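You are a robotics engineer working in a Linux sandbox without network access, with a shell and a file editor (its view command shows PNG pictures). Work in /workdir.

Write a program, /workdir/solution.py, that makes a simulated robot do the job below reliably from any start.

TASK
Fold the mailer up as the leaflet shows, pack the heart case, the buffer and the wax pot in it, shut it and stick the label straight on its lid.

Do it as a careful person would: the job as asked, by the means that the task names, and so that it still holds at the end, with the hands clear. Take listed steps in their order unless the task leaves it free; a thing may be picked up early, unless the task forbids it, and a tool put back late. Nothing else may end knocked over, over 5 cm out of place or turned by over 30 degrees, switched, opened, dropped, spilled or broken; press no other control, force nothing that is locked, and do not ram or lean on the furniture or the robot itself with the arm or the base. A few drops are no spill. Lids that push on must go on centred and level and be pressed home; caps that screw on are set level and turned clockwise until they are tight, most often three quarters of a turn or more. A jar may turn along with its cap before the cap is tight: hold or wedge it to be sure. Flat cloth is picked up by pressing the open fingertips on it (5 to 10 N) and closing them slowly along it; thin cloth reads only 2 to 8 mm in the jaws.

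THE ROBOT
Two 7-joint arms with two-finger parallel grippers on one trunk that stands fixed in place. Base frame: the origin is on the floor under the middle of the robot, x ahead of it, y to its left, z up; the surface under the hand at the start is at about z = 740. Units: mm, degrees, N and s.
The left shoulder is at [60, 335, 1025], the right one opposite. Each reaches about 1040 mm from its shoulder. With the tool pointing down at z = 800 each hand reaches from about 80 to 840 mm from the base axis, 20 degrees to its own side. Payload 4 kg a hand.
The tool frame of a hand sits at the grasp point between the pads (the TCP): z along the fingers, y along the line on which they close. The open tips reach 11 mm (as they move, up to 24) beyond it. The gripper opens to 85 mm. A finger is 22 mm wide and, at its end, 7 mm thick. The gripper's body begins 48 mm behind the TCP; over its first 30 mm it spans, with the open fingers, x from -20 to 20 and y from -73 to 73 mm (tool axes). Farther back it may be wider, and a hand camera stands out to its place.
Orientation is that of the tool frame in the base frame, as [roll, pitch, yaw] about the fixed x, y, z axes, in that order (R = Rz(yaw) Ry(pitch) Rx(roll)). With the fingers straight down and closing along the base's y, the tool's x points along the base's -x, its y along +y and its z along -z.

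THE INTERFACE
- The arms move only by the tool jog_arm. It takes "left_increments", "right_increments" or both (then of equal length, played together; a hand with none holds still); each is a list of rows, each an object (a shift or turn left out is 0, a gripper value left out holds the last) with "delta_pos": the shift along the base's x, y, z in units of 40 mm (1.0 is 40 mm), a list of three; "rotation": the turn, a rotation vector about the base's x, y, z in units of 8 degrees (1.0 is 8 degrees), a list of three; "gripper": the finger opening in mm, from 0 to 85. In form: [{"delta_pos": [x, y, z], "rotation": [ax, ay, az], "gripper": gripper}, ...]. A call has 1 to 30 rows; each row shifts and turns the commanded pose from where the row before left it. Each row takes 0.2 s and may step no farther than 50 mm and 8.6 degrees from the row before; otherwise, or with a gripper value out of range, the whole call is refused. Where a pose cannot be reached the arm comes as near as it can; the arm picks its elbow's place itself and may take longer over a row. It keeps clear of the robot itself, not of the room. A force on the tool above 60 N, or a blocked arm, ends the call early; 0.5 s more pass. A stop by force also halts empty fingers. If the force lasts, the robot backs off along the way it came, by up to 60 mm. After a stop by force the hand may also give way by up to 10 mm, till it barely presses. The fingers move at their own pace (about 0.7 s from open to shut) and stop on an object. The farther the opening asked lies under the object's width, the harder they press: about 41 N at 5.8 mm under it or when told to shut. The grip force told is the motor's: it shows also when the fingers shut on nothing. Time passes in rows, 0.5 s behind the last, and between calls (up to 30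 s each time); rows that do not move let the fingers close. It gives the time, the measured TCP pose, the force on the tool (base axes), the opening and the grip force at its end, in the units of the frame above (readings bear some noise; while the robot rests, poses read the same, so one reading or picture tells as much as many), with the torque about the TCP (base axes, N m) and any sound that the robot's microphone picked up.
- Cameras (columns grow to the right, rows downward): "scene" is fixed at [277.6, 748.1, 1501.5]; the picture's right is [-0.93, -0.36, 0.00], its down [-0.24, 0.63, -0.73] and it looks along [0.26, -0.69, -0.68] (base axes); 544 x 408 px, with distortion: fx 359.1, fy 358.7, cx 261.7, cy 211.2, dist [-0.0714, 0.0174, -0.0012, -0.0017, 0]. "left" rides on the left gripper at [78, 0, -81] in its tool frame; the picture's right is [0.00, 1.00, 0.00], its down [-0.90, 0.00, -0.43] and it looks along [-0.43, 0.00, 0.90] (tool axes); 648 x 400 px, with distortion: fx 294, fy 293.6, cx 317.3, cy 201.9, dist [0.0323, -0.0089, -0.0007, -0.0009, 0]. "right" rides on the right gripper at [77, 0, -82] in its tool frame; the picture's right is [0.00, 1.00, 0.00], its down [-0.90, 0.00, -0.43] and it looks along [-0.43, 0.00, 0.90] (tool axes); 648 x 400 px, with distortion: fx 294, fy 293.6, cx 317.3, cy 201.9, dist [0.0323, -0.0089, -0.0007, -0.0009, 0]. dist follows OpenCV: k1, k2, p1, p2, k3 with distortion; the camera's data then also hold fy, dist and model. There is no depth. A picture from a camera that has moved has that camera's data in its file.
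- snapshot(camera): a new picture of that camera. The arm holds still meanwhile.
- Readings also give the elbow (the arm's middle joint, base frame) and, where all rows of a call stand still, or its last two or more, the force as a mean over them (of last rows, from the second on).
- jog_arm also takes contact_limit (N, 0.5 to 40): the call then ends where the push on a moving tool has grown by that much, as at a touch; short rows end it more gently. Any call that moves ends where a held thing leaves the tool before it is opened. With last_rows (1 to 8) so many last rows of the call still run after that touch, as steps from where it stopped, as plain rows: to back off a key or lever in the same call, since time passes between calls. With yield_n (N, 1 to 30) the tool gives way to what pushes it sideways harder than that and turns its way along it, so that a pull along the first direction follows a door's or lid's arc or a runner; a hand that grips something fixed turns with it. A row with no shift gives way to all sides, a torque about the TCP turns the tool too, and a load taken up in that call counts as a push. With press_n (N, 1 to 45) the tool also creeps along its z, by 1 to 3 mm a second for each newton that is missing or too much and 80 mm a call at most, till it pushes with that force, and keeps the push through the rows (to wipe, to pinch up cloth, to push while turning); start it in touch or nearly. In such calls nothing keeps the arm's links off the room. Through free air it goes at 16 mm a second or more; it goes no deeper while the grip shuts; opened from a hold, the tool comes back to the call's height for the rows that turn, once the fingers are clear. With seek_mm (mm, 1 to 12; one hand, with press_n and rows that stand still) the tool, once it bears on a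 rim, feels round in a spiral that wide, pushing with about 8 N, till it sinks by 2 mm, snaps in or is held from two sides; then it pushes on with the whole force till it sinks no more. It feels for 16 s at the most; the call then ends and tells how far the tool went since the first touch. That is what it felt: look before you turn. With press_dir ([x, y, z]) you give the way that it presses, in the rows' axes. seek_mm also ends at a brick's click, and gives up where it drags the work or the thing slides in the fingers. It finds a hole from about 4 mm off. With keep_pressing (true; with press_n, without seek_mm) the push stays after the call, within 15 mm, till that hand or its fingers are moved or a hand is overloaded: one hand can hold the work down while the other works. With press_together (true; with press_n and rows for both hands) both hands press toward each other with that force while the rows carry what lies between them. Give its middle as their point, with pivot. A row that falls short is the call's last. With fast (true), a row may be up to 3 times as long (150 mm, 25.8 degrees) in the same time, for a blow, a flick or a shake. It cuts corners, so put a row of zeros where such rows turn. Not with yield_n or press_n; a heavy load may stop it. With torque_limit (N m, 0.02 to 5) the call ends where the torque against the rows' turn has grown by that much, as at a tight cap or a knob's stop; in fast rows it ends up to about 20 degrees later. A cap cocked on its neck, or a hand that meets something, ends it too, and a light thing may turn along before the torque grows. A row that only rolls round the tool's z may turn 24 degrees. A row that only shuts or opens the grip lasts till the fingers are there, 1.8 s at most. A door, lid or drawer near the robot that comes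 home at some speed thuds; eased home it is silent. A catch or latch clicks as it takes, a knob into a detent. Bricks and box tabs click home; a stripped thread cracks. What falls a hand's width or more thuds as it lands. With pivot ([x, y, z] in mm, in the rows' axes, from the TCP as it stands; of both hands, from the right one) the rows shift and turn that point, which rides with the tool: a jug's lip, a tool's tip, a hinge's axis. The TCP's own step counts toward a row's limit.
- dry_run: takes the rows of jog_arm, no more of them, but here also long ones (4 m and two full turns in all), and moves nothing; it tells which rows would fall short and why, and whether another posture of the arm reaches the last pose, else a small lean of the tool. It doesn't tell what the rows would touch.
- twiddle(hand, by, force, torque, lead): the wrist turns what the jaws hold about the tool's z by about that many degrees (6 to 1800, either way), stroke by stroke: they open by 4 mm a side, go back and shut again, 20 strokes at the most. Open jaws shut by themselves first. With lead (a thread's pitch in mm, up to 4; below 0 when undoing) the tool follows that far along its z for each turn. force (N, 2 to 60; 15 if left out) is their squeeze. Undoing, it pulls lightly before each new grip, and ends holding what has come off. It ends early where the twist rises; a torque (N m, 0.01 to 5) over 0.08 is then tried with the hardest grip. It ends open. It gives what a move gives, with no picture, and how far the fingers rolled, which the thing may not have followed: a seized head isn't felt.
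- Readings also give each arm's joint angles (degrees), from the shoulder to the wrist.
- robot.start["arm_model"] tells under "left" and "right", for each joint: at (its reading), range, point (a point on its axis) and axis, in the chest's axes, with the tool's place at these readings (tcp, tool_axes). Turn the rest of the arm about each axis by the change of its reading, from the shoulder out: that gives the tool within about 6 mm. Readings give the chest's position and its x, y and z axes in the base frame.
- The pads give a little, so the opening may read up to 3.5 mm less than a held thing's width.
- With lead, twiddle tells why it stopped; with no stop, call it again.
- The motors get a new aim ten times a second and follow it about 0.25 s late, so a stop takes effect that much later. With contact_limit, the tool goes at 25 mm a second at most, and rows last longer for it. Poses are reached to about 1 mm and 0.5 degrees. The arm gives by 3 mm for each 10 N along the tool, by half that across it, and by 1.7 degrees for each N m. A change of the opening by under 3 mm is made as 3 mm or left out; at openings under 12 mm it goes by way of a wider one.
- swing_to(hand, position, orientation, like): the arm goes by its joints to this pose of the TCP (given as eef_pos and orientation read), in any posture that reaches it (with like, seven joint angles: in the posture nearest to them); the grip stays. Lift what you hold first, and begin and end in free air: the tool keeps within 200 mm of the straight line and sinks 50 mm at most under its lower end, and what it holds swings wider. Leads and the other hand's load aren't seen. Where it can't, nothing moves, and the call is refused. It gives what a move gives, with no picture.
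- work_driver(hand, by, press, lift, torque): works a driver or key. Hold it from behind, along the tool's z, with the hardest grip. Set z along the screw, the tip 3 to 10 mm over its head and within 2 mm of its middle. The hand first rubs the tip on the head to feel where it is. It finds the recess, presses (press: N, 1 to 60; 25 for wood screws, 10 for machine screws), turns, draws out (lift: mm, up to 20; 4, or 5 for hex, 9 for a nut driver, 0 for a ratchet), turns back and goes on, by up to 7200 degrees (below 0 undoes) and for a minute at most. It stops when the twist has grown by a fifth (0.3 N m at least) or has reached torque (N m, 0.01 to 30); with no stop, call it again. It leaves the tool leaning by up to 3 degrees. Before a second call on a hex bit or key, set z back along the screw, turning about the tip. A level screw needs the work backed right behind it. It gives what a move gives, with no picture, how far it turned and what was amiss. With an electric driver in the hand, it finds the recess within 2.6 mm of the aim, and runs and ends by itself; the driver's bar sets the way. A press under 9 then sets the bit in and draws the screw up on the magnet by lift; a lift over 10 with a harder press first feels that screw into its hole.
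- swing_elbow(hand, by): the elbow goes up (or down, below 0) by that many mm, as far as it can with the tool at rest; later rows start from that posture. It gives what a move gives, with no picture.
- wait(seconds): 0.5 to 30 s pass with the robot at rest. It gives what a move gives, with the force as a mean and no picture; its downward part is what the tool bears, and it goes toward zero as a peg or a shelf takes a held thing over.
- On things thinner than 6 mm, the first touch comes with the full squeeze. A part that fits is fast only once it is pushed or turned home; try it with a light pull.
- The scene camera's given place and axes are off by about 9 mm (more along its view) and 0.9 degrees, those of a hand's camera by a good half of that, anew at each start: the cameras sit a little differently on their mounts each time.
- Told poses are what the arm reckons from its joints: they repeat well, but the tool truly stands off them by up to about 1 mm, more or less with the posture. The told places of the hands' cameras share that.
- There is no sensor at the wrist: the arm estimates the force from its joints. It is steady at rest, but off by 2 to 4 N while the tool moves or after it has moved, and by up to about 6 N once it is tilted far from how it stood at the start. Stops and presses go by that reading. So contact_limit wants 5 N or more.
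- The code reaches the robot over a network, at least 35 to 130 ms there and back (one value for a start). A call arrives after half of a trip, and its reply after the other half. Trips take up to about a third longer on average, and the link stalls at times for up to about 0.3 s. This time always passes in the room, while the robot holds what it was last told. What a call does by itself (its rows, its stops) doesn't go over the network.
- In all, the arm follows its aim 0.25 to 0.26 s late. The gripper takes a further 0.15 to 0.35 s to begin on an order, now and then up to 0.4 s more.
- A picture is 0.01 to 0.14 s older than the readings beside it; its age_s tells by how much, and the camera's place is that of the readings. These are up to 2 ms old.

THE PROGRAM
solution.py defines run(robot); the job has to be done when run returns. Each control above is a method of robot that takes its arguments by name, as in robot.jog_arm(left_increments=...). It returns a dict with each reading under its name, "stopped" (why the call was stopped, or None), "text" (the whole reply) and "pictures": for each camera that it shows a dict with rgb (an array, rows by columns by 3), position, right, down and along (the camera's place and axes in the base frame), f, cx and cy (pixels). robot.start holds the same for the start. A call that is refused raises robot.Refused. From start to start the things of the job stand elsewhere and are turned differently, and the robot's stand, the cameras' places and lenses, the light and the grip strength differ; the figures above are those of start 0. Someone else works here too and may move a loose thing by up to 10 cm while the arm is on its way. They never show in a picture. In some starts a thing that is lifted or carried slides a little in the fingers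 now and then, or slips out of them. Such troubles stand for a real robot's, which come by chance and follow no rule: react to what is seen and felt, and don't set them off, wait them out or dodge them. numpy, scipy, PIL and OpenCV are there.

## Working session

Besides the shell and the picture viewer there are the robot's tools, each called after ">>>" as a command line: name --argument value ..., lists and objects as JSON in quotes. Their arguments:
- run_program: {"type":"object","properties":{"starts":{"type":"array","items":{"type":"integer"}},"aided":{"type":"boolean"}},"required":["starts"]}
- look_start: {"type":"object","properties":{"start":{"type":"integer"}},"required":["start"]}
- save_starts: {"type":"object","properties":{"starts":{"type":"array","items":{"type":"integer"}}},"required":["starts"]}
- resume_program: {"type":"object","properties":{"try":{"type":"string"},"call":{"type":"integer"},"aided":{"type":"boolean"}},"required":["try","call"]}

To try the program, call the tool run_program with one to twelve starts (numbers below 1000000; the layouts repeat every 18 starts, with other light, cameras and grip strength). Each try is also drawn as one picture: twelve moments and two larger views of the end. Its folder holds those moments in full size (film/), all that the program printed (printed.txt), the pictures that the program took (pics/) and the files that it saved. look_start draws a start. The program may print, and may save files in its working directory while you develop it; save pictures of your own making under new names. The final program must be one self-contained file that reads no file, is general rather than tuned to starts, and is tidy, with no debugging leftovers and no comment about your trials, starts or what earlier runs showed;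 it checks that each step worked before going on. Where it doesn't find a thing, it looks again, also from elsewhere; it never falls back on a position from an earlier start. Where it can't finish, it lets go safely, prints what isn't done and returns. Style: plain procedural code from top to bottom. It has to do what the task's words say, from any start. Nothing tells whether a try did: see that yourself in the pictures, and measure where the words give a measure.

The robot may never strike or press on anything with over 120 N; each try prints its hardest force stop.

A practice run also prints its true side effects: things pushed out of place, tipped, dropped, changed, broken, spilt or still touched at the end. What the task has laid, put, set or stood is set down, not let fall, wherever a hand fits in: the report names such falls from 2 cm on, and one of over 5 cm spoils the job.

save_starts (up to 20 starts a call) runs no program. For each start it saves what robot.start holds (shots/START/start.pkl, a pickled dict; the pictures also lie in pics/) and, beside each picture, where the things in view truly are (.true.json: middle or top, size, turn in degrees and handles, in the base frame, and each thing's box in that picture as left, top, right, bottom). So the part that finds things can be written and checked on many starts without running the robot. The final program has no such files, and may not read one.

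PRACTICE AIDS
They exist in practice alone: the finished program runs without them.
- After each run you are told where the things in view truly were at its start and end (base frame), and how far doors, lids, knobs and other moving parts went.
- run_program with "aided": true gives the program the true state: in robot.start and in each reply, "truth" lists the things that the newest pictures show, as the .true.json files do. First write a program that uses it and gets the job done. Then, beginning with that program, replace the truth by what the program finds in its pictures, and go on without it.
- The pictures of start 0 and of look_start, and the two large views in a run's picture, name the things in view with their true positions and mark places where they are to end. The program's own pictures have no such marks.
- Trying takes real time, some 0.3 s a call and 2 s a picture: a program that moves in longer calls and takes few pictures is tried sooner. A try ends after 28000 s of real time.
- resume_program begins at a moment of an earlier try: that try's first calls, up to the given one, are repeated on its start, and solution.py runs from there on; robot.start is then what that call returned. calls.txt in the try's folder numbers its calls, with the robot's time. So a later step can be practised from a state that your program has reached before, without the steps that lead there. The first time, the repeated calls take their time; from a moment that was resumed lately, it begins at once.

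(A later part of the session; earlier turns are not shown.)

>>> run_program --starts '[1008,1010,1012,1014,1016,1017,1018,1021,1023]'

```text
start 1008: the program ran to its end; ended at 457 s after 239 calls; force stops 0; side effects: none; picture: runs/105_start1008/film.png
truly, at the start (base frame, mm): mailer middle [517.0, -25.0, 741.0], turned -106.0 degrees; heart case middle [440.0, 415.0, 748.0], turned 170.0 degrees; mailer inside top [520.0, -26.0, 743.0], turned -106.0 degrees; buffer middle [646.0, 325.0, 748.0], turned 115.0 degrees; wax pot middle [730.0, 191.0, 748.0], turned 25.0 degrees; label middle [691.0, -386.0, 815.0], turned -65.0 degrees; mailer right outer wall middle [478.0, -155.0, 741.0], turned to -0.0 degrees (shut 90.0, open 0.0); mailer right wall top middle [466.0, -195.0, 741.0], turned to 0.0 degrees (shut 90.0, open 0.0); mailer right front ear middle [391.0, -114.0, 741.0], turned to -0.0 degrees (shut 90.0, open 0.0); mailer right inner wall middle [455.0, -233.0, 741.0], turned to 0.0 degrees (shut 90.0, open 0.0); mailer left front ear middle [460.0, 118.0, 741.0], turned to -0.0 degrees (shut 90.0, open 0.0); mailer right back ear middle [573.0, -168.0, 741.0], turned to 0.0 degrees (shut 90.0, open 0.0); mailer front wall middle [424.0, 2.0, 741.0], turned to -0.0 degrees (shut 90.0, open 0.0); mailer left wall top middle [567.0, 145.0, 741.0], turned to 0.0 degrees (shut 90.0, open 0.0); mailer left inner wall middle [578.0, 183.0, 741.0], turned to 0.0 degrees (shut 90.0, open 0.0); mailer left outer wall middle [555.0, 105.0, 741.0], turned to -0.0 degrees (shut 90.0, open 0.0)
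truly, at the end (base frame, mm): label middle [513.0, -27.0, 816.0], turned -86.0 degrees; mailer lid middle [514.0, -7.0, 814.0], turned to 91.5 degrees (shut 90.0, open 0.0); mailer left wall top middle [506.0, 87.0, 816.0], turned to 91.6 degrees (shut 90.0, open 0.0); mailer right wall top middle [521.0, -102.0, 816.0], turned to 90.5 degrees (shut 90.0, open 0.0); mailer right lid wing middle [522.0, -89.0, 787.0], turned to 99.7 degrees (shut 90.0, open 0.0); mailer front wall middle [454.0, -12.0, 779.0], turned to 89.4 degrees (shut 90.0, open 0.0); mailer tuck flap middle [457.0, -12.0, 778.0], turned to 88.2 degrees (shut 90.0, open 0.0); mailer left lid wing middle [509.0, 75.0, 787.0], turned to 99.7 degrees (shut 90.0, open 0.0); mailer left outer wall middle [506.0, 91.0, 779.0], turned to 89.6 degrees (shut 90.0, open 0.0); mailer right front ear middle [488.0, -105.0, 778.0], turned to 89.5 degrees (shut 90.0, open 0.0); mailer left inner wall middle [506.0, 84.0, 779.0], turned to 87.9 degrees (shut 90.0, open 0.0); mailer right inner wall middle [521.0, -99.0, 780.0], turned to 89.0 degrees (shut 90.0, open 0.0); mailer right outer wall middle [521.0, -106.0, 779.0], turned to 89.6 degrees (shut 90.0, open 0.0); mailer back wall middle [572.0, -3.0, 779.0], turned to 90.8 degrees (shut 90.0, open 0.0); label feeder middle [725.0, -371.0, 777.0], turned -65.0 degrees
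truly, parts that move: mailer right outer wall turns from 90 (shut) to 0 (open) degrees: -0 at the start, -0 to 90.4 on the way, 89.6 at the end; mailer right wall top turns from 90 (shut) to 0 (open) degrees: 0 at the start, -0.2 to 93.1 on the way, 90.5 at the end; mailer right front ear turns from 90 (shut) to 0 (open) degrees: -0 at the start, -36.9 to 153.9 on the way, 89.5 at the end; mailer right inner wall turns from 90 (shut) to 0 (open) degrees: 0 at the start, 0 to 110 on the way, 89 at the end; mailer left front ear turns from 90 (shut) to 0 (open) degrees: -0 at the start, -36.9 to 157 on the way, 89.5 at the end; mailer right back ear turns from 90 (shut) to 0 (open) degrees: 0 at the start, -0.8 to 157.5 on the way, 89.5 at the end; mailer front wall turns from 90 (shut) to 0 (open) degrees: -0 at the start, -0 to 149.2 on the way, 89.4 at the end; mailer left wall top turns from 90 (shut) to 0 (open) degrees: 0 at the start, 0 to 98.4 on the way, 91.6 at the end
The mailer is folded, packed, shut and labelled.

start 1010: the program ran to its end; ended at 453 s after 227 calls; force stops 0; side effects: none; picture: runs/105_start1010/film.png
truly, at the start (base frame, mm): mailer middle [528.0, -87.0, 742.0], turned -125.0 degrees; heart case middle [661.0, 343.0, 748.0], turned -104.0 degrees; mailer inside top [532.0, -89.0, 743.0], turned -125.0 degrees; buffer middle [494.0, 338.0, 748.0], turned 61.0 degrees; wax pot middle [576.0, 239.0, 748.0], turned -113.0 degrees; label middle [596.0, -393.0, 815.0], turned -104.0 degrees; mailer left front ear middle [519.0, 67.0, 741.0], turned to 0.0 degrees (shut 90.0, open 0.0); mailer back wall middle [608.0, -142.0, 742.0], turned to 0.0 degrees (shut 90.0, open 0.0); mailer left inner wall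 middle [652.0, 91.0, 742.0], turned to 0.0 degrees (shut 90.0, open 0.0); mailer right outer wall middle [451.0, -199.0, 742.0], turned to -0.0 degrees (shut 90.0, open 0.0); mailer left wall top middle [629.0, 58.0, 742.0], turned to 0.0 degrees (shut 90.0, open 0.0); mailer right back ear middle [537.0, -241.0, 742.0], turned to -0.0 degrees (shut 90.0, open 0.0); mailer front wall middle [449.0, -32.0, 742.0], turned to -0.0 degrees (shut 90.0, open 0.0); mailer left outer wall middle [606.0, 25.0, 742.0], turned to 0.0 degrees (shut 90.0, open 0.0); mailer right wall top middle [427.0, -232.0, 741.0], turned to 0.0 degrees (shut 90.0, open 0.0); mailer right front ear middle [381.0, -133.0, 742.0], turned to -0.0 degrees (shut 90.0, open 0.0)
truly, at the end (base frame, mm): mailer middle [478.0, 19.0, 741.0], turned -94.0 degrees; label middle [475.0, 0.0, 816.0], turned -95.0 degrees; mailer right wall top middle [471.0, -76.0, 816.0], turned to 92.7 degrees (shut 90.0, open 0.0); mailer left wall top middle [485.0, 114.0, 816.0], turned to 91.7 degrees (shut 90.0, open 0.0); mailer lid middle [478.0, 19.0, 814.0], turned to 91.5 degrees (shut 90.0, open 0.0); mailer right lid wing middle [474.0, -63.0, 787.0], turned to 99.9 degrees (shut 90.0, open 0.0); mailer left lid wing middle [486.0, 101.0, 787.0], turned to 99.6 degrees (shut 90.0, open 0.0); mailer left outer wall middle [485.0, 118.0, 779.0], turned to 89.6 degrees (shut 90.0, open 0.0); mailer right inner wall middle [471.0, -72.0, 779.0], turned to 86.7 degrees (shut 90.0, open 0.0); mailer right front ear middle [438.0, -73.0, 778.0], turned to 89.5 degrees (shut 90.0, open 0.0); mailer front wall middle [419.0, 24.0, 779.0], turned to 89.4 degrees (shut 90.0, open 0.0); mailer left inner wall middle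 [485.0, 111.0, 779.0], turned to 87.8 degrees (shut 90.0, open 0.0); mailer right outer wall middle [470.0, -79.0, 779.0], turned to 89.7 degrees (shut 90.0, open 0.0); mailer tuck flap middle [422.0, 24.0, 778.0], turned to 88.2 degrees (shut 90.0, open 0.0); mailer back wall middle [536.0, 15.0, 779.0], turned to 90.8 degrees (shut 90.0, open 0.0)
truly, parts that move: mailer left front ear turns from 90 (shut) to 0 (open) degrees: 0 at the start, -27.9 to 158.4 on the way, 89.5 at the end; mailer back wall turns from 90 (shut) to 0 (open) degrees: 0 at the start, -0.3 to 91 on the way, 90.8 at the end; mailer left inner wall turns from 90 (shut) to 0 (open) degrees: 0 at the start, 0 to 107.7 on the way, 87.8 at the end; mailer right outer wall turns from 90 (shut) to 0 (open) degrees: -0 at the start, -0 to 90.4 on the way, 89.7 at the end; mailer left wall top turns from 90 (shut) to 0 (open) degrees: 0 at the start, 0 to 99.5 on the way, 91.7 at the end; mailer right back ear turns from 90 (shut) to 0 (open) degrees: -0 at the start, -0.7 to 158.1 on the way, 89.5 at the end; mailer front wall turns from 90 (shut) to 0 (open) degrees: -0 at the start, -0 to 147.2 on the way, 89.4 at the end; mailer left outer wall turns from 90 (shut) to 0 (open) degrees: 0 at the start, 0 to 90.3 on the way, 89.6 at the end
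The mailer is folded, packed, shut and labelled.

start 1012: the program ran to its end; ended at 471 s after 246 calls; force stops 0; side effects: none; picture: runs/105_start1012/film.png
truly, at the start (base frame, mm): mailer middle [432.0, 4.0, 741.0], turned -92.0 degrees; heart case middle [497.0, 365.0, 748.0], turned 126.0 degrees; mailer inside top [436.0, 4.0, 743.0], turned -92.0 degrees; buffer middle [780.0, 267.0, 748.0], turned 25.0 degrees; wax pot middle [618.0, 237.0, 748.0], turned 114.0 degrees; label middle [661.0, -321.0, 815.0], turned -90.0 degrees; mailer right back ear middle [522.0, -121.0, 741.0], turned to 0.0 degrees (shut 90.0, open 0.0); mailer right wall top middle [424.0, -172.0, 741.0], turned to 0.0 degrees (shut 90.0, open 0.0); mailer right outer wall middle [426.0, -132.0, 741.0], turned to -0.0 degrees (shut 90.0, open 0.0); mailer right inner wall middle [423.0, -213.0, 741.0], turned to 0.0 degrees (shut 90.0, open 0.0); mailer right lid wing middle [618.0, -119.0, 741.0], turned to 0.0 degrees (shut 90.0, open 0.0); mailer left inner wall middle [441.0, 221.0, 741.0], turned to 0.0 degrees (shut 90.0, open 0.0); mailer back wall middle [528.0, 0.0, 741.0], turned to -0.0 degrees (shut 90.0, open 0.0); mailer left wall top middle [439.0, 181.0, 741.0], turned to 0.0 degrees (shut 90.0, open 0.0); mailer lid middle [623.0, -4.0, 741.0], turned to -0.0 degrees (shut 90.0, open 0.0); mailer right front ear middle [332.0, -113.0, 741.0], turned to -0.0 degrees (shut 90.0, open 0.0)
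truly, at the end (base frame, mm): mailer middle [428.0, 6.0, 741.0], turned -90.0 degrees; label middle [427.0, -16.0, 816.0], turned -91.0 degrees; mailer lid middle [428.0, 6.0, 814.0], turned to 91.5 degrees (shut 90.0, open 0.0); mailer left wall top middle [428.0, 101.0, 816.0], turned to 93.4 degrees (shut 90.0, open 0.0); mailer right wall top middle [428.0, -89.0, 816.0], turned to 93.3 degrees (shut 90.0, open 0.0); mailer right lid wing middle [430.0, -76.0, 787.0], turned to 99.8 degrees (shut 90.0, open 0.0); mailer left lid wing middle [430.0, 90.0, 786.0], turned to 96.0 degrees (shut 90.0, open 0.0); mailer left outer wall middle [428.0, 104.0, 779.0], turned to 89.7 degrees (shut 90.0, open 0.0); mailer front wall middle [369.0, 6.0, 779.0], turned to 89.4 degrees (shut 90.0, open 0.0); mailer tuck flap middle [372.0, 6.0, 778.0], turned to 88.2 degrees (shut 90.0, open 0.0); mailer right inner wall middle [428.0, -85.0, 779.0], turned to 86.1 degrees (shut 90.0, open 0.0); mailer left back ear middle [460.0, 101.0, 777.0], turned to 89.5 degrees (shut 90.0, open 0.0); mailer left inner wall middle [428.0, 97.0, 779.0], turned to 86.1 degrees (shut 90.0, open 0.0); mailer right front ear middle [395.0, -89.0, 778.0], turned to 89.5 degrees (shut 90.0, open 0.0); mailer right outer wall middle [428.0, -93.0, 779.0], turned to 89.7 degrees (shut 90.0, open 0.0); mailer back wall middle [486.0, 6.0, 779.0], turned to 90.8 degrees (shut 90.0, open 0.0)
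truly, parts that move: mailer right back ear turns from 90 (shut) to 0 (open) degrees: 0 at the start, -1.3 to 157.9 on the way, 89.5 at the end; mailer right wall top turns from 90 (shut) to 0 (open) degrees: 0 at the start, -0.1 to 98.2 on the way, 93.3 at the end; mailer right outer wall turns from 90 (shut) to 0 (open) degrees: -0 at the start, -0 to 90.4 on the way, 89.7 at the end; mailer right inner wall turns from 90 (shut) to 0 (open) degrees: 0 at the start, 0 to 110.4 on the way, 86.1 at the end; mailer right lid wing turns from 90 (shut) to 0 (open) degrees: 0 at the start, -0.9 to 172 on the way, 99.8 at the end; mailer left inner wall turns from 90 (shut) to 0 (open) degrees: 0 at the start, 0 to 105.6 on the way, 86.1 at the end; mailer back wall turns from 90 (shut) to 0 (open) degrees: -0 at the start, -0 to 91 on the way, 90.8 at the end; mailer left wall top turns from 90 (shut) to 0 (open) degrees: 0 at the start, 0 to 99.6 on the way, 93.4 at the end
The mailer is folded, packed, shut and labelled.

start 1014: the program ran to its end; ended at 460 s after 229 calls; force stops 0; side effects: none; picture: runs/105_start1014/film.png
truly, at the start (base frame, mm): mailer middle [562.0, -5.0, 741.0], turned -98.0 degrees; heart case middle [580.0, 424.0, 748.0], turned 111.0 degrees; mailer inside top [566.0, -5.0, 743.0], turned -98.0 degrees; buffer middle [694.0, 470.0, 748.0], turned 170.0 degrees; wax pot middle [478.0, 242.0, 748.0], turned 52.0 degrees; label middle [740.0, -331.0, 815.0], turned -60.0 degrees; mailer right front ear middle [450.0, -111.0, 741.0], turned to -0.0 degrees (shut 90.0, open 0.0); mailer left inner wall middle [593.0, 210.0, 741.0], turned to 0.0 degrees (shut 90.0, open 0.0); mailer right outer wall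 middle [542.0, -139.0, 741.0], turned to -0.0 degrees (shut 90.0, open 0.0); mailer right wall top middle [536.0, -180.0, 741.0], turned to 0.0 degrees (shut 90.0, open 0.0); mailer front wall middle [466.0, 9.0, 741.0], turned to 0.0 degrees (shut 90.0, open 0.0); mailer right inner wall middle [531.0, -220.0, 741.0], turned to 0.0 degrees (shut 90.0, open 0.0); mailer left wall top middle [587.0, 170.0, 741.0], turned to 0.0 degrees (shut 90.0, open 0.0); mailer left front ear middle [485.0, 129.0, 741.0], turned to -0.0 degrees (shut 90.0, open 0.0); mailer right back ear middle [638.0, -139.0, 741.0], turned to 0.0 degrees (shut 90.0, open 0.0); mailer left outer wall middle [581.0, 130.0, 741.0], turned to -0.0 degrees (shut 90.0, open 0.0)
truly, at the end (base frame, mm): mailer middle [514.0, 32.0, 741.0], turned -86.0 degrees; label middle [514.0, 11.0, 816.0], turned -87.0 degrees; mailer right wall top middle [520.0, -63.0, 817.0], turned to 89.1 degrees (shut 90.0, open 0.0); mailer lid middle [514.0, 32.0, 814.0], turned to 91.5 degrees (shut 90.0, open 0.0); mailer left wall top middle [508.0, 127.0, 816.0], turned to 92.0 degrees (shut 90.0, open 0.0); mailer right lid wing middle [521.0, -50.0, 787.0], turned to 99.9 degrees (shut 90.0, open 0.0); mailer front wall middle [455.0, 29.0, 779.0], turned to 89.4 degrees (shut 90.0, open 0.0); mailer right front ear middle [487.0, -65.0, 778.0], turned to 89.5 degrees (shut 90.0, open 0.0); mailer tuck flap middle [458.0, 29.0, 778.0], turned to 88.2 degrees (shut 90.0, open 0.0); mailer right inner wall middle [520.0, -59.0, 780.0], turned to 90.4 degrees (shut 90.0, open 0.0); mailer left lid wing middle [511.0, 115.0, 786.0], turned to 98.1 degrees (shut 90.0, open 0.0); mailer left outer wall middle [508.0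, 131.0, 779.0], turned to 89.6 degrees (shut 90.0, open 0.0); mailer right outer wall middle [520.0, -66.0, 779.0], turned to 89.6 degrees (shut 90.0, open 0.0); mailer left inner wall middle [508.0, 124.0, 779.0], turned to 87.5 degrees (shut 90.0, open 0.0); mailer back wall middle [572.0, 36.0, 779.0], turned to 90.8 degrees (shut 90.0, open 0.0)
truly, parts that move: mailer right front ear turns from 90 (shut) to 0 (open) degrees: -0 at the start, -27.9 to 156.5 on the way, 89.5 at the end; mailer left inner wall turns from 90 (shut) to 0 (open) degrees: 0 at the start, 0 to 101.1 on the way, 87.5 at the end; mailer right outer wall turns from 90 (shut) to 0 (open) degrees: -0 at the start, -0 to 90.4 on the way, 89.6 at the end; mailer right wall top turns from 90 (shut) to 0 (open) degrees: 0 at the start, -0.2 to 91.8 on the way, 89.1 at the end; mailer front wall turns from 90 (shut) to 0 (open) degrees: 0 at the start, 0 to 147.2 on the way, 89.4 at the end; mailer right inner wall turns from 90 (shut) to 0 (open) degrees: 0 at the start, 0 to 110.7 on the way, 90.4 at the end; mailer left wall top turns from 90 (shut) to 0 (open) degrees: 0 at the start, 0 to 99.5 on the way, 92 at the end; mailer left front ear turns from 90 (shut) to 0 (open) degrees: -0 at the start, -27.9 to 158.3 on the way, 89.5 at the end
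The mailer is folded, packed, shut and labelled.

start 1016: the program ran to its end; ended at 445 s after 221 calls; force stops 0; side effects: none; picture: runs/105_start1016/film.png
truly, at the start (base frame, mm): mailer middle [560.0, -95.0, 741.0], turned -80.0 degrees; heart case middle [574.0, 363.0, 748.0], turned 50.0 degrees; mailer inside top [564.0, -95.0, 743.0], turned -80.0 degrees; buffer middle [732.0, 261.0, 748.0], turned -151.0 degrees; wax pot middle [448.0, 279.0, 748.0], turned -90.0 degrees; label middle [744.0, -374.0, 815.0], turned -116.0 degrees; mailer left inner wall middle [523.0, 119.0, 741.0], turned to 0.0 degrees (shut 90.0, open 0.0); mailer left wall top middle [530.0, 79.0, 741.0], turned to 0.0 degrees (shut 90.0, open 0.0); mailer left outer wall middle [537.0, 39.0, 741.0], turned to -0.0 degrees (shut 90.0, open 0.0); mailer front wall middle [466.0, -112.0, 741.0], turned to -0.0 degrees (shut 90.0, open 0.0); mailer right front ear middle [488.0, -231.0, 741.0], turned to -0.0 degrees (shut 90.0, open 0.0); mailer left front ear middle [446.0, 8.0, 741.0], turned to -0.0 degrees (shut 90.0, open 0.0); mailer left back ear middle [633.0, 41.0, 741.0], turned to 0.0 degrees (shut 90.0, open 0.0); mailer right outer wall middle [584.0, -229.0, 741.0], turned to -0.0 degrees (shut 90.0, open 0.0); mailer right wall top middle [591.0, -269.0, 741.0], turned to 0.0 degrees (shut 90.0, open 0.0); mailer left lid wing middle [729.0, 51.0, 741.0], turned to 0.0 degrees (shut 90.0, open 0.0)
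truly, at the end (base frame, mm): label middle [509.0, -28.0, 816.0], turned -87.0 degrees; mailer lid middle [511.0, -7.0, 814.0], turned to 91.5 degrees (shut 90.0, open 0.0); mailer left wall top middle [504.0, 88.0, 816.0], turned to 91.0 degrees (shut 90.0, open 0.0); mailer right wall top middle [516.0, -102.0, 816.0], turned to 93.8 degrees (shut 90.0, open 0.0); mailer right lid wing middle [517.0, -89.0, 787.0], turned to 99.8 degrees (shut 90.0, open 0.0); mailer front wall middle [451.0, -11.0, 779.0], turned to 89.4 degrees (shut 90.0, open 0.0); mailer tuck flap middle [454.0, -11.0, 778.0], turned to 88.2 degrees (shut 90.0, open 0.0); mailer left lid wing middle [507.0, 76.0, 786.0], turned to 98.4 degrees (shut 90.0, open 0.0); mailer left outer wall middle [503.0, 91.0, 779.0], turned to 89.6 degrees (shut 90.0, open 0.0); mailer right front ear middle [484.0, -104.0, 778.0], turned to 89.5 degrees (shut 90.0, open 0.0); mailer right inner wall middle [516.0, -98.0, 779.0], turned to 85.7 degrees (shut 90.0, open 0.0); mailer left inner wall middle [504.0, 84.0, 779.0], turned to 88.5 degrees (shut 90.0, open 0.0); mailer right outer wall middle [517.0, -105.0, 779.0], turned to 89.7 degrees (shut 90.0, open 0.0); mailer back wall middle [568.0, -3.0, 779.0], turned to 90.8 degrees (shut 90.0, open 0.0)
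truly, parts that move: mailer left inner wall turns from 90 (shut) to 0 (open) degrees: 0 at the start, 0 to 110.6 on the way, 88.5 at the end; mailer left wall top turns from 90 (shut) to 0 (open) degrees: 0 at the start, 0 to 98.3 on the way, 91 at the end; mailer left outer wall turns from 90 (shut) to 0 (open) degrees: -0 at the start, -0 to 90.3 on the way, 89.6 at the end; mailer front wall turns from 90 (shut) to 0 (open) degrees: -0 at the start, -0 to 150.2 on the way, 89.4 at the end; mailer right front ear turns from 90 (shut) to 0 (open) degrees: -0 at the start, -41 to 154.7 on the way, 89.5 at the end; mailer left front ear turns from 90 (shut) to 0 (open) degrees: -0 at the start, -41 to 156 on the way, 89.5 at the end; mailer left back ear turns from 90 (shut) to 0 (open) degrees: 0 at the start, -0.2 to 157.3 on the way, 89.5 at the end; mailer right outer wall turns from 90 (shut) to 0 (open) degrees: -0 at the start, -0 to 90.4 on the way, 89.7 at the end
The mailer is folded, packed, shut and labelled.

start 1017: the program ran to its end; ended at 552 s after 266 calls; force stops 0; side effects: none; picture: runs/105_start1017/film.png
truly, at the start (base frame, mm): mailer middle [501.0, -23.0, 741.0], turned -101.0 degrees; heart case middle [708.0, 351.0, 748.0], turned -68.0 degrees; mailer inside top [505.0, -24.0, 743.0], turned -101.0 degrees; buffer middle [448.0, 313.0, 748.0], turned 167.0 degrees; wax pot middle [599.0, 272.0, 748.0], turned -38.0 degrees; label middle [613.0, -332.0, 815.0], turned -104.0 degrees; mailer right back ear middle [572.0, -160.0, 741.0], turned to 0.0 degrees (shut 90.0, open 0.0); mailer right outer wall middle [476.0, -157.0, 741.0], turned to -0.0 degrees (shut 90.0, open 0.0); mailer right wall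 top middle [468.0, -197.0, 741.0], turned to 0.0 degrees (shut 90.0, open 0.0); mailer back wall middle [596.0, -41.0, 741.0], turned to -0.0 degrees (shut 90.0, open 0.0); mailer right inner wall middle [460.0, -236.0, 741.0], turned to 0.0 degrees (shut 90.0, open 0.0); mailer right front ear middle [385.0, -124.0, 741.0], turned to -0.0 degrees (shut 90.0, open 0.0); mailer left inner wall middle [542.0, 190.0, 741.0], turned to 0.0 degrees (shut 90.0, open 0.0); mailer right lid wing middle [667.0, -172.0, 741.0], turned to 0.0 degrees (shut 90.0, open 0.0); mailer left wall top middle [535.0, 151.0, 741.0], turned to 0.0 degrees (shut 90.0, open 0.0); mailer front wall middle [407.0, -5.0, 741.0], turned to -0.0 degrees (shut 90.0, open 0.0)
truly, at the end (base frame, mm): mailer middle [460.0, 73.0, 741.0], turned -89.0 degrees; label middle [459.0, 54.0, 816.0], turned -90.0 degrees; mailer right wall top middle [461.0, -22.0, 816.0], turned to 90.5 degrees (shut 90.0, open 0.0); mailer lid middle [461.0, 73.0, 814.0], turned to 91.5 degrees (shut 90.0, open 0.0); mailer left wall top middle [459.0, 168.0, 816.0], turned to 93.7 degrees (shut 90.0, open 0.0); mailer right lid wing middle [463.0, -9.0, 787.0], turned to 99.8 degrees (shut 90.0, open 0.0); mailer right inner wall middle [461.0, -18.0, 780.0], turned to 89.0 degrees (shut 90.0, open 0.0); mailer right front ear middle [428.0, -23.0, 778.0], turned to 89.5 degrees (shut 90.0, open 0.0); mailer front wall middle [401.0, 72.0, 779.0], turned to 89.4 degrees (shut 90.0, open 0.0); mailer tuck flap middle [404.0, 72.0, 778.0], turned to 88.2 degrees (shut 90.0, open 0.0); mailer right outer wall middle [461.0, -26.0, 779.0], turned to 89.6 degrees (shut 90.0, open 0.0); mailer left outer wall middle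 [459.0, 171.0, 779.0], turned to 89.7 degrees (shut 90.0, open 0.0); mailer left inner wall middle [459.0, 164.0, 779.0], turned to 85.8 degrees (shut 90.0, open 0.0); mailer back wall middle [519.0, 73.0, 779.0], turned to 90.8 degrees (shut 90.0, open 0.0)
truly, parts that move: mailer right back ear turns from 90 (shut) to 0 (open) degrees: 0 at the start, -1 to 157 on the way, 89.5 at the end; mailer right outer wall turns from 90 (shut) to 0 (open) degrees: -0 at the start, -0 to 90.3 on the way, 89.6 at the end; mailer right wall top turns from 90 (shut) to 0 (open) degrees: 0 at the start, -0.2 to 96.6 on the way, 90.5 at the end; mailer back wall turns from 90 (shut) to 0 (open) degrees: -0 at the start, -0 to 90.9 on the way, 90.8 at the end; mailer right inner wall turns from 90 (shut) to 0 (open) degrees: 0 at the start, -0.2 to 110.3 on the way, 89 at the end; mailer right front ear turns from 90 (shut) to 0 (open) degrees: -0 at the start, -47.3 to 157.4 on the way, 89.5 at the end; mailer left inner wall turns from 90 (shut) to 0 (open) degrees: 0 at the start, 0 to 101.4 on the way, 85.8 at the end; mailer right lid wing turns from 90 (shut) to 0 (open) degrees: 0 at the start, 0 to 172 on the way, 99.8 at the end
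The mailer is folded, packed, shut and labelled.

start 1018: the program ran to its end; ended at 464 s after 234 calls; force stops 0; side effects: none; picture: runs/105_start1018/film.png
truly, at the start (base frame, mm): mailer middle [537.0, -95.0, 741.0], turned -98.0 degrees; heart case middle [672.0, 281.0, 748.0], turned -176.0 degrees; mailer inside top [541.0, -96.0, 743.0], turned -98.0 degrees; buffer middle [710.0, 83.0, 748.0], turned -168.0 degrees; wax pot middle [555.0, 263.0, 748.0], turned 35.0 degrees; label middle [731.0, -433.0, 815.0], turned -106.0 degrees; mailer right wall top middle [512.0, -270.0, 741.0], turned to 0.0 degrees (shut 90.0, open 0.0); mailer right inner wall middle [507.0, -310.0, 741.0], turned to 0.0 degrees (shut 90.0, open 0.0); mailer right outer wall middle [518.0, -230.0, 741.0], turned to -0.0 degrees (shut 90.0, open 0.0); mailer right front ear middle [426.0, -202.0, 741.0], turned to -0.0 degrees (shut 90.0, open 0.0); mailer right back ear middle [614.0, -229.0, 741.0], turned to 0.0 degrees (shut 90.0, open 0.0); mailer left front ear middle [459.0, 38.0, 741.0], turned to -0.0 degrees (shut 90.0, open 0.0); mailer left inner wall middle [567.0, 120.0, 741.0], turned to 0.0 degrees (shut 90.0, open 0.0); mailer left wall top middle [561.0, 80.0, 741.0], turned to 0.0 degrees (shut 90.0, open 0.0); mailer front wall middle [441.0, -82.0, 741.0], turned to -0.0 degrees (shut 90.0, open 0.0); mailer left outer wall middle [556.0, 40.0, 741.0], turned to -0.0 degrees (shut 90.0, open 0.0)
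truly, at the end (base frame, mm): mailer middle [488.0, -46.0, 741.0], turned -86.0 degrees; label middle [488.0, -66.0, 816.0], turned -87.0 degrees; mailer lid middle [488.0, -46.0, 814.0], turned to 91.5 degrees (shut 90.0, open 0.0); mailer left wall top middle [482.0, 49.0, 816.0], turned to 92.5 degrees (shut 90.0, open 0.0); mailer right wall top middle [494.0, -141.0, 816.0], turned to 91.7 degrees (shut 90.0, open 0.0); mailer right lid wing middle [496.0, -128.0, 787.0], turned to 99.7 degrees (shut 90.0, open 0.0); mailer front wall middle [429.0, -50.0, 779.0], turned to 89.4 degrees (shut 90.0, open 0.0); mailer tuck flap middle [432.0, -50.0, 778.0], turned to 88.2 degrees (shut 90.0, open 0.0); mailer left lid wing middle [484.0, 36.0, 787.0], turned to 99.7 degrees (shut 90.0, open 0.0); mailer left outer wall middle [481.0, 52.0, 779.0], turned to 89.6 degrees (shut 90.0, open 0.0); mailer left back ear middle [513.0, 51.0, 777.0], turned to 89.5 degrees (shut 90.0, open 0.0); mailer left inner wall middle [482.0, 45.0, 779.0], turned to 87.0 degrees (shut 90.0, open 0.0); mailer right inner wall middle [494.0, -137.0, 779.0], turned to 87.7 degrees (shut 90.0, open 0.0); mailer right front ear middle [462.0, -143.0, 778.0], turned to 89.5 degrees (shut 90.0, open 0.0); mailer right outer wall middle [495.0, -144.0, 779.0], turned to 89.6 degrees (shut 90.0, open 0.0); mailer back wall middle [546.0, -42.0, 779.0], turned to 90.8 degrees (shut 90.0, open 0.0)
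truly, parts that move: mailer right wall top turns from 90 (shut) to 0 (open) degrees: 0 at the start, -0.2 to 95.7 on the way, 91.7 at the end; mailer right inner wall turns from 90 (shut) to 0 (open) degrees: 0 at the start, 0 to 104.2 on the way, 87.7 at the end; mailer right outer wall turns from 90 (shut) to 0 (open) degrees: -0 at the start, -0 to 90.4 on the way, 89.6 at the end; mailer right front ear turns from 90 (shut) to 0 (open) degrees: -0 at the start, -38.8 to 155.3 on the way, 89.5 at the end; mailer right back ear turns from 90 (shut) to 0 (open) degrees: 0 at the start, -1 to 159.7 on the way, 89.5 at the end; mailer left front ear turns from 90 (shut) to 0 (open) degrees: -0 at the start, -38.8 to 156.7 on the way, 89.5 at the end; mailer left inner wall turns from 90 (shut) to 0 (open) degrees: 0 at the start, 0 to 100.3 on the way, 87 at the end; mailer left wall top turns from 90 (shut) to 0 (open) degrees: 0 at the start, 0 to 99.3 on the way, 92.5 at the end
The mailer is folded, packed, shut and labelled.

start 1021: the program ran to its end; ended at 448 s after 227 calls; force stops 0; side effects: none; picture: runs/105_start1021/film.png
truly, at the start (base frame, mm): mailer middle [501.0, 104.0, 741.0], turned -103.0 degrees; heart case middle [423.0, 348.0, 748.0], turned 77.0 degrees; mailer inside top [504.0, 103.0, 743.0], turned -103.0 degrees; buffer middle [671.0, 303.0, 748.0], turned 166.0 degrees; wax pot middle [589.0, 429.0, 748.0], turned -111.0 degrees; label middle [558.0, -302.0, 815.0], turned -62.0 degrees; mailer right front ear middle [381.0, 6.0, 741.0], turned to -0.0 degrees (shut 90.0, open 0.0); mailer right outer wall middle [471.0, -29.0, 741.0], turned to -0.0 degrees (shut 90.0, open 0.0); mailer right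 wall top middle [462.0, -69.0, 741.0], turned to 0.0 degrees (shut 90.0, open 0.0); mailer right inner wall middle [453.0, -108.0, 741.0], turned to 0.0 degrees (shut 90.0, open 0.0); mailer left inner wall middle [548.0, 316.0, 741.0], turned to 0.0 degrees (shut 90.0, open 0.0); mailer left wall top middle [539.0, 276.0, 741.0], turned to 0.0 degrees (shut 90.0, open 0.0); mailer front wall middle [407.0, 125.0, 741.0], turned to -0.0 degrees (shut 90.0, open 0.0); mailer left outer wall middle [530.0, 236.0, 741.0], turned to -0.0 degrees (shut 90.0, open 0.0); mailer left front ear middle [434.0, 243.0, 741.0], turned to -0.0 degrees (shut 90.0, open 0.0); mailer right back ear middle [567.0, -36.0, 741.0], turned to 0.0 degrees (shut 90.0, open 0.0)
truly, at the end (base frame, mm): mailer middle [454.0, 110.0, 741.0], turned -94.0 degrees; label middle [454.0, 90.0, 816.0], turned -95.0 degrees; mailer right wall top middle [447.0, 15.0, 816.0], turned to 90.8 degrees (shut 90.0, open 0.0); mailer lid middle [455.0, 110.0, 814.0], turned to 91.5 degrees (shut 90.0, open 0.0); mailer left wall top middle [462.0, 205.0, 816.0], turned to 91.6 degrees (shut 90.0, open 0.0); mailer right lid wing middle [450.0, 28.0, 787.0], turned to 99.8 degrees (shut 90.0, open 0.0); mailer right inner wall middle [447.0, 19.0, 779.0], turned to 88.7 degrees (shut 90.0, open 0.0); mailer right front ear middle [414.0, 18.0, 778.0], turned to 89.5 degrees (shut 90.0, open 0.0); mailer right outer wall middle [447.0, 12.0, 779.0], turned to 89.6 degrees (shut 90.0, open 0.0); mailer left outer wall middle [462.0, 208.0, 779.0], turned to 89.6 degrees (shut 90.0, open 0.0); mailer front wall middle [395.0, 115.0, 779.0], turned to 89.4 degrees (shut 90.0, open 0.0); mailer tuck flap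 middle [398.0, 114.0, 778.0], turned to 88.2 degrees (shut 90.0, open 0.0); mailer left back ear middle [494.0, 202.0, 777.0], turned to 89.5 degrees (shut 90.0, open 0.0); mailer left inner wall middle [461.0, 201.0, 779.0], turned to 87.9 degrees (shut 90.0, open 0.0); mailer back wall middle [513.0, 105.0, 779.0], turned to 90.8 degrees (shut 90.0, open 0.0); label feeder middle [591.0, -284.0, 777.0], turned -62.0 degrees
truly, parts that move: mailer right front ear turns from 90 (shut) to 0 (open) degrees: -0 at the start, -36.5 to 156 on the way, 89.5 at the end; mailer right outer wall turns from 90 (shut) to 0 (open) degrees: -0 at the start, -0 to 90.4 on the way, 89.6 at the end; mailer right wall top turns from 90 (shut) to 0 (open) degrees: 0 at the start, -0.1 to 92.9 on the way, 90.8 at the end; mailer right inner wall turns from 90 (shut) to 0 (open) degrees: 0 at the start, 0 to 110.9 on the way, 88.7 at the end; mailer left inner wall turns from 90 (shut) to 0 (open) degrees: 0 at the start, 0 to 110.3 on the way, 87.9 at the end; mailer left wall top turns from 90 (shut) to 0 (open) degrees: 0 at the start, 0 to 99 on the way, 91.6 at the end; mailer front wall turns from 90 (shut) to 0 (open) degrees: -0 at the start, -0 to 149.2 on the way, 89.4 at the end; mailer left outer wall turns from 90 (shut) to 0 (open) degrees: -0 at the start, -0 to 90.3 on the way, 89.6 at the end
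The mailer is folded, packed, shut and labelled.

start 1023: the program ran to its end; ended at 433 s after 228 calls; force stops 0; side effects: none; picture: runs/105_start1023/film.png
truly, at the start (base frame, mm): mailer middle [562.0, -40.0, 741.0], turned -89.0 degrees; heart case middle [664.0, 262.0, 748.0], turned 109.0 degrees; mailer inside top [566.0, -40.0, 743.0], turned -89.0 degrees; buffer middle [498.0, 335.0, 748.0], turned 53.0 degrees; wax pot middle [674.0, 163.0, 748.0], turned 108.0 degrees; label middle [736.0, -352.0, 815.0], turned -81.0 degrees; mailer right front ear middle [468.0, -163.0, 741.0], turned to -0.0 degrees (shut 90.0, open 0.0); mailer right outer wall middle [564.0, -176.0, 741.0], turned to -0.0 degrees (shut 90.0, open 0.0); mailer right wall top middle [564.0, -217.0, 741.0], turned to 0.0 degrees (shut 90.0, open 0.0); mailer right inner wall middle [565.0, -257.0, 741.0], turned to 0.0 degrees (shut 90.0, open 0.0); mailer right back ear middle [659.0, -160.0, 741.0], turned to -0.0 degrees (shut 90.0, open 0.0); mailer front wall middle [465.0, -42.0, 741.0], turned to 0.0 degrees (shut 90.0, open 0.0); mailer back wall middle [658.0, -39.0, 741.0], turned to 0.0 degrees (shut 90.0, open 0.0); mailer left front ear middle [465.0, 80.0, 742.0], turned to -0.0 degrees (shut 90.0, open 0.0); mailer left inner wall middle [558.0, 177.0, 742.0], turned to 0.0 degrees (shut 90.0, open 0.0); mailer left wall top middle [559.0, 137.0, 741.0], turned to 0.0 degrees (shut 90.0, open 0.0)
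truly, at the end (base frame, mm): mailer middle [515.0, -19.0, 741.0], turned -89.0 degrees; label middle [514.0, -41.0, 816.0], turned -90.0 degrees; mailer lid middle [515.0, -19.0, 814.0], turned to 91.5 degrees (shut 90.0, open 0.0); mailer left wall top middle [514.0, 76.0, 816.0], turned to 91.0 degrees (shut 90.0, open 0.0); mailer right wall top middle [516.0, -114.0, 816.0], turned to 90.9 degrees (shut 90.0, open 0.0); mailer right lid wing middle [518.0, -101.0, 787.0], turned to 99.7 degrees (shut 90.0, open 0.0); mailer left lid wing middle [516.0, 65.0, 786.0], turned to 96.8 degrees (shut 90.0, open 0.0); mailer front wall middle [456.0, -20.0, 779.0], turned to 89.4 degrees (shut 90.0, open 0.0); mailer tuck flap middle [459.0, -20.0, 778.0], turned to 88.2 degrees (shut 90.0, open 0.0); mailer left outer wall middle [514.0, 80.0, 779.0], turned to 89.6 degrees (shut 90.0, open 0.0); mailer right front ear middle [483.0, -114.0, 778.0], turned to 89.5 degrees (shut 90.0, open 0.0); mailer right inner wall middle [516.0, -110.0, 779.0], turned to 88.5 degrees (shut 90.0, open 0.0); mailer left inner wall middle [514.0, 72.0, 779.0], turned to 88.4 degrees (shut 90.0, open 0.0); mailer left back ear middle [546.0, 77.0, 777.0], turned to 89.5 degrees (shut 90.0, open 0.0); mailer right outer wall middle [516.0, -117.0, 779.0], turned to 89.6 degrees (shut 90.0, open 0.0); mailer back wall middle [573.0, -18.0, 779.0], turned to 90.8 degrees (shut 90.0, open 0.0)
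truly, parts that move: mailer right front ear turns from 90 (shut) to 0 (open) degrees: -0 at the start, -42.6 to 156.7 on the way, 89.5 at the end; mailer right outer wall turns from 90 (shut) to 0 (open) degrees: -0 at the start, -0 to 90.4 on the way, 89.6 at the end; mailer right wall top turns from 90 (shut) to 0 (open) degrees: 0 at the start, -0.2 to 95.1 on the way, 90.9 at the end; mailer right inner wall turns from 90 (shut) to 0 (open) degrees: 0 at the start, 0 to 106.5 on the way, 88.5 at the end; mailer right back ear turns from 90 (shut) to 0 (open) degrees: -0 at the start, -1.1 to 156.9 on the way, 89.5 at the end; mailer front wall turns from 90 (shut) to 0 (open) degrees: 0 at the start, 0 to 150.7 on the way, 89.4 at the end; mailer back wall turns from 90 (shut) to 0 (open) degrees: 0 at the start, 0 to 91 on the way, 90.8 at the end; mailer left front ear turns from 90 (shut) to 0 (open) degrees: -0 at the start, -42.6 to 158 on the way, 89.5 at the end
The mailer is folded, packed, shut and labelled.
```

View /workdir/runs/104_start1011/film.png

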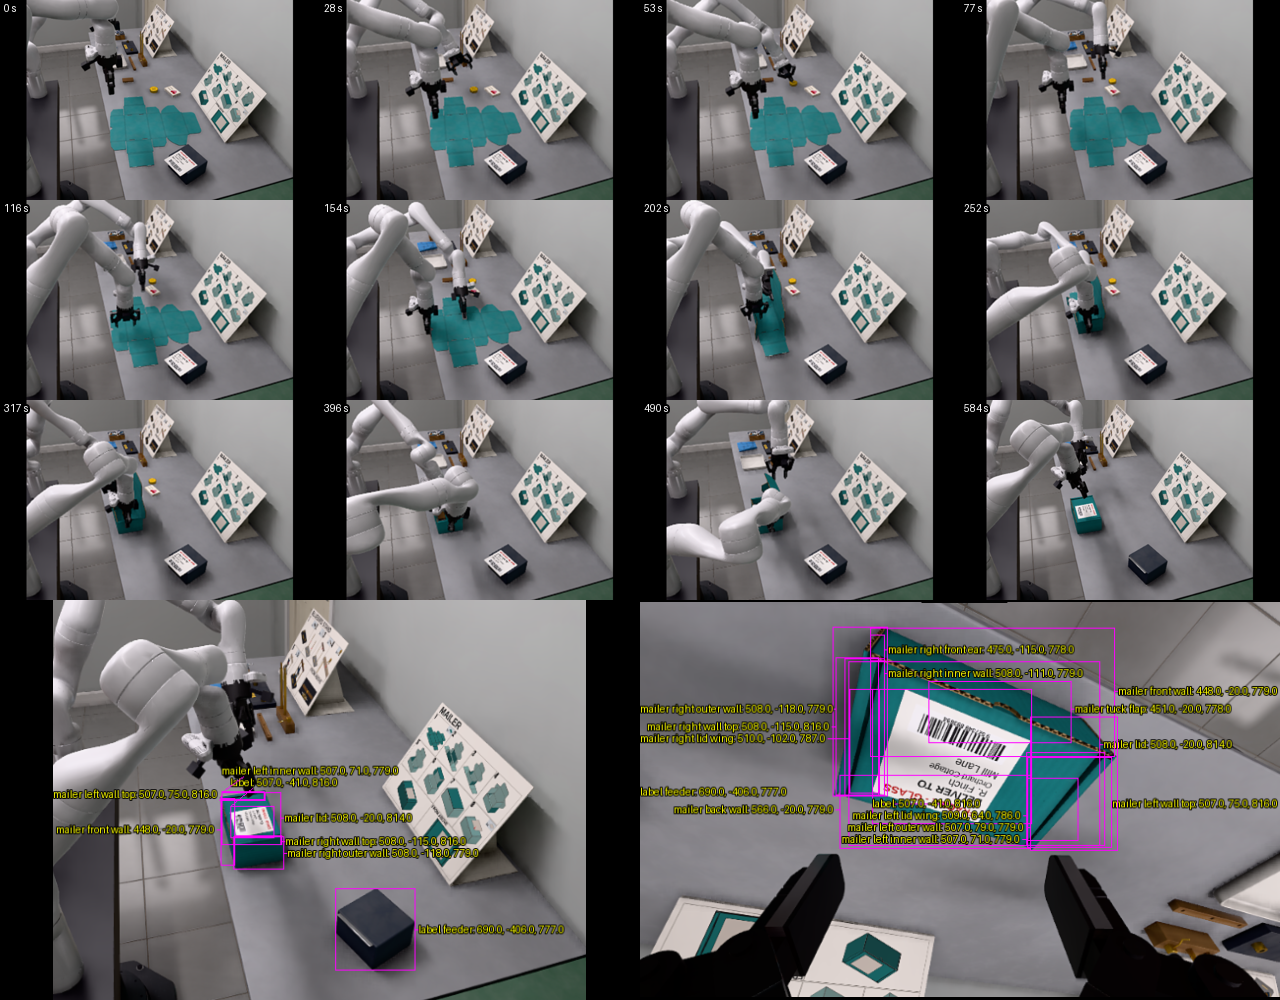

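```bash
cd /workdir; ls runs/104_start1011/pics | tr '\n' ' '; echo; ls runs/104_start1011/film; echo; cut -c1-170 runs/104_start1011/calls.txt | head -30; ls runs/105_start1017/pics | tr '\n' ' '; echo; ls runs/105_start1023/pics | tr '\n' ' '
```

```text
000_left.json 000_left.png 000_right.json 000_right.png 000_scene.json 000_scene.png 004_left.json 004_left.png 005_right.json 005_right.png 007_left.json 007_left.png 008_right.json 008_right.png 011_left.json 011_left.png 012_right.json 012_right.png 015_left.json 015_left.png 017_left.json 017_left.png 020_left.json 020_left.png 025_left.json 025_left.png 027_left.json 027_left.png 032_left.json 032_left.png 034_left.json 034_left.png 039_left.json 039_left.png 041_left.json 041_left.png 046_left.json 046_left.png 048_left.json 048_left.png 053_left.json 053_left.png 056_left.json 056_left.png 061_left.json 061_left.png 065_right.json 065_right.png 067_left.json 067_left.png 078_right.json 078_right.png 087_left.json 087_left.png 088_right.json 088_right.png 091_left.json 091_left.png 092_right.json 092_right.png 094_left.json 094_left.png 095_right.json 095_right.png 099_right.json 099_right.png 101_left.json 101_left.png 111_right.json 111_right.png 125_right.json 125_right.png 193_left.json 193_left.png 195_left.json 195_left.png 201_left.json 201_left.png 209_left.json 209_left.png 211_left.json 211_left.png 213_left.json 213_left.png 215_left.json 215_left.png 217_left.json 217_left.png 222_left.json 222_left.png 230_left.json 230_left.png 232_left.json 232_left.png 237_left.json 237_left.png 244_left.json 244_left.png 245_left.json 245_left.png 248_right.json 248_right.png 255_left.json 255_left.png 256_left.json 256_left.png 277_right.json 277_right.png 300_right.json 300_right.png 301_right.json 301_right.png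 304_right.json 304_right.png 310_left.json 310_left.png 312_left.json 312_left.png 336_right.json 336_right.png 
00_0s.png
01_28s.png
02_53s.png
03_77s.png
04_116s.png
05_154s.png
06_202s.png
07_252s.png
08_317s.png
09_396s.png
10_490s.png
11_584s.png

1 3.2 s swing_to
2 5.2 s swing_to
3 5.4 s snapshot
4 5.5 s snapshot
5 8.5 s jog_arm
6 8.7 s snapshot
7 8.8 s snapshot
8 11.9 s jog_arm
9 12.0 s snapshot
10 12.1 s snapshot
11 21.2 s swing_to
12 21.3 s snapshot
13 23.2 s swing_to
14 23.3 s snapshot
15 27.7 s jog_arm
16 27.8 s snapshot
17 29.6 s jog_arm
18 32.2 s jog_arm
19 34.2 s jog_arm
20 34.3 s snapshot
21 36.0 s jog_arm
22 36.1 s snapshot
23 38.7 s jog_arm
24 40.3 s jog_arm
25 41.6 s jog_arm
26 41.8 s snapshot
27 43.5 s jog_arm
28 43.6 s snapshot
29 45.4 s jog_arm
30 47.0 s jog_arm
000_left.json 000_left.png 000_right.json 000_right.png 000_scene.json 000_scene.png 003_left.json 003_left.png 004_right.json 004_right.png 007_left.json 007_left.png 008_right.json 008_right.png 010_left.json 010_left.png 011_right.json 011_right.png 014_left.json 014_left.png 019_left.json 019_left.png 021_left.json 021_left.png 023_left.json 023_left.png 028_left.json 028_left.png 031_left.json 031_left.png 036_left.json 036_left.png 040_right.json 040_right.png 042_left.json 042_left.png 054_right.json 054_right.png 064_left.json 064_left.png 065_right.json 065_right.png 067_left.json 067_left.png 068_right.json 068_right.png 071_left.json 071_left.png 072_right.json 072_right.png 076_right.json 076_right.png 078_left.json 078_left.png 089_right.json 089_right.png 103_right.json 103_right.png 171_left.json 171_left.png 173_left.json 173_left.png 178_left.json 178_left.png 186_left.json 186_left.png 188_left.json 188_left.png 194_left.json 194_left.png 201_left.json 201_left.png 203_left.json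 203_left.png 209_left.json 209_left.png 215_left.json 215_left.png 216_left.json 216_left.png 220_right.json 220_right.png 226_left.json 226_left.png 227_left.json 227_left.png 248_right.json 248_right.png 271_right.json 271_right.png 272_right.json 272_right.png 274_right.json 274_right.png 281_left.json 281_left.png 283_left.json 283_left.png 306_right.json 306_right.png 
000_left.json 000_left.png 000_right.json 000_right.png 000_scene.json 000_scene.png 004_left.json 004_left.png 005_right.json 005_right.png 007_left.json 007_left.png 008_right.json 008_right.png 011_left.json 011_left.png 012_right.json 012_right.png 015_left.json 015_left.png 020_left.json 020_left.png 024_right.json 024_right.png 026_left.json 026_left.png 037_right.json 037_right.png 052_right.json 052_right.png 127_left.json 127_left.png 129_left.json 129_left.png 135_left.json 135_left.png 143_left.json 143_left.png 145_left.json 145_left.png 151_left.json 151_left.png 158_left.json 158_left.png 161_left.json 161_left.png 166_left.json 166_left.png 173_left.json 173_left.png 174_left.json 174_left.png 177_right.json 177_right.png 183_left.json 183_left.png 184_left.json 184_left.png 206_right.json 206_right.png 230_right.json 230_right.png 231_right.json 231_right.png 233_right.json 233_right.png 240_left.json 240_left.png 242_left.json 242_left.png 266_right.json 266_right.png 
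```

```bash
cd /workdir; cat > /tmp/sheet.py <<'E'
import glob,os,re,cv2,numpy as np
runs=sorted(glob.glob('runs/104_*'))+sorted(glob.glob('runs/105_*'))
def pick(r):
    ps=sorted(glob.glob(r+'/pics/*.png'))
    ps=[p for p in ps if 'scene' not in p]
    # longest run of left pictures in the second half = packing
    best=None;i=0
    groups=[]
    while i<len(ps):
        j=i
        while j<len(ps) and 'left' in ps[j]: j+=1
        if j>i: groups.append(ps[i:j]); i=j
        else: i+=1
    g=[g for g in groups if len(g)>=8][-1]
    return g
for k,part in enumerate([runs[:9],runs[9:]]):
    tiles=[]
    for r in part:
        g=pick(r)
        im=cv2.imread(g[-1]); im=cv2.resize(im,(486,300))
        cv2.putText(im,r.split('start')[1]+' '+os.path.basename(g[-1])+' n=%d'%len(g),(5,18),0,0.6,(0,255,255),2)
        tiles.append(im)
    cv2.imwrite('/tmp/pack%d.png'%k,np.vstack([np.hstack(tiles[i:i+3]) for i in (0,3,6)]))
E
python /tmp/sheet.py
```

```text
(no output)
```

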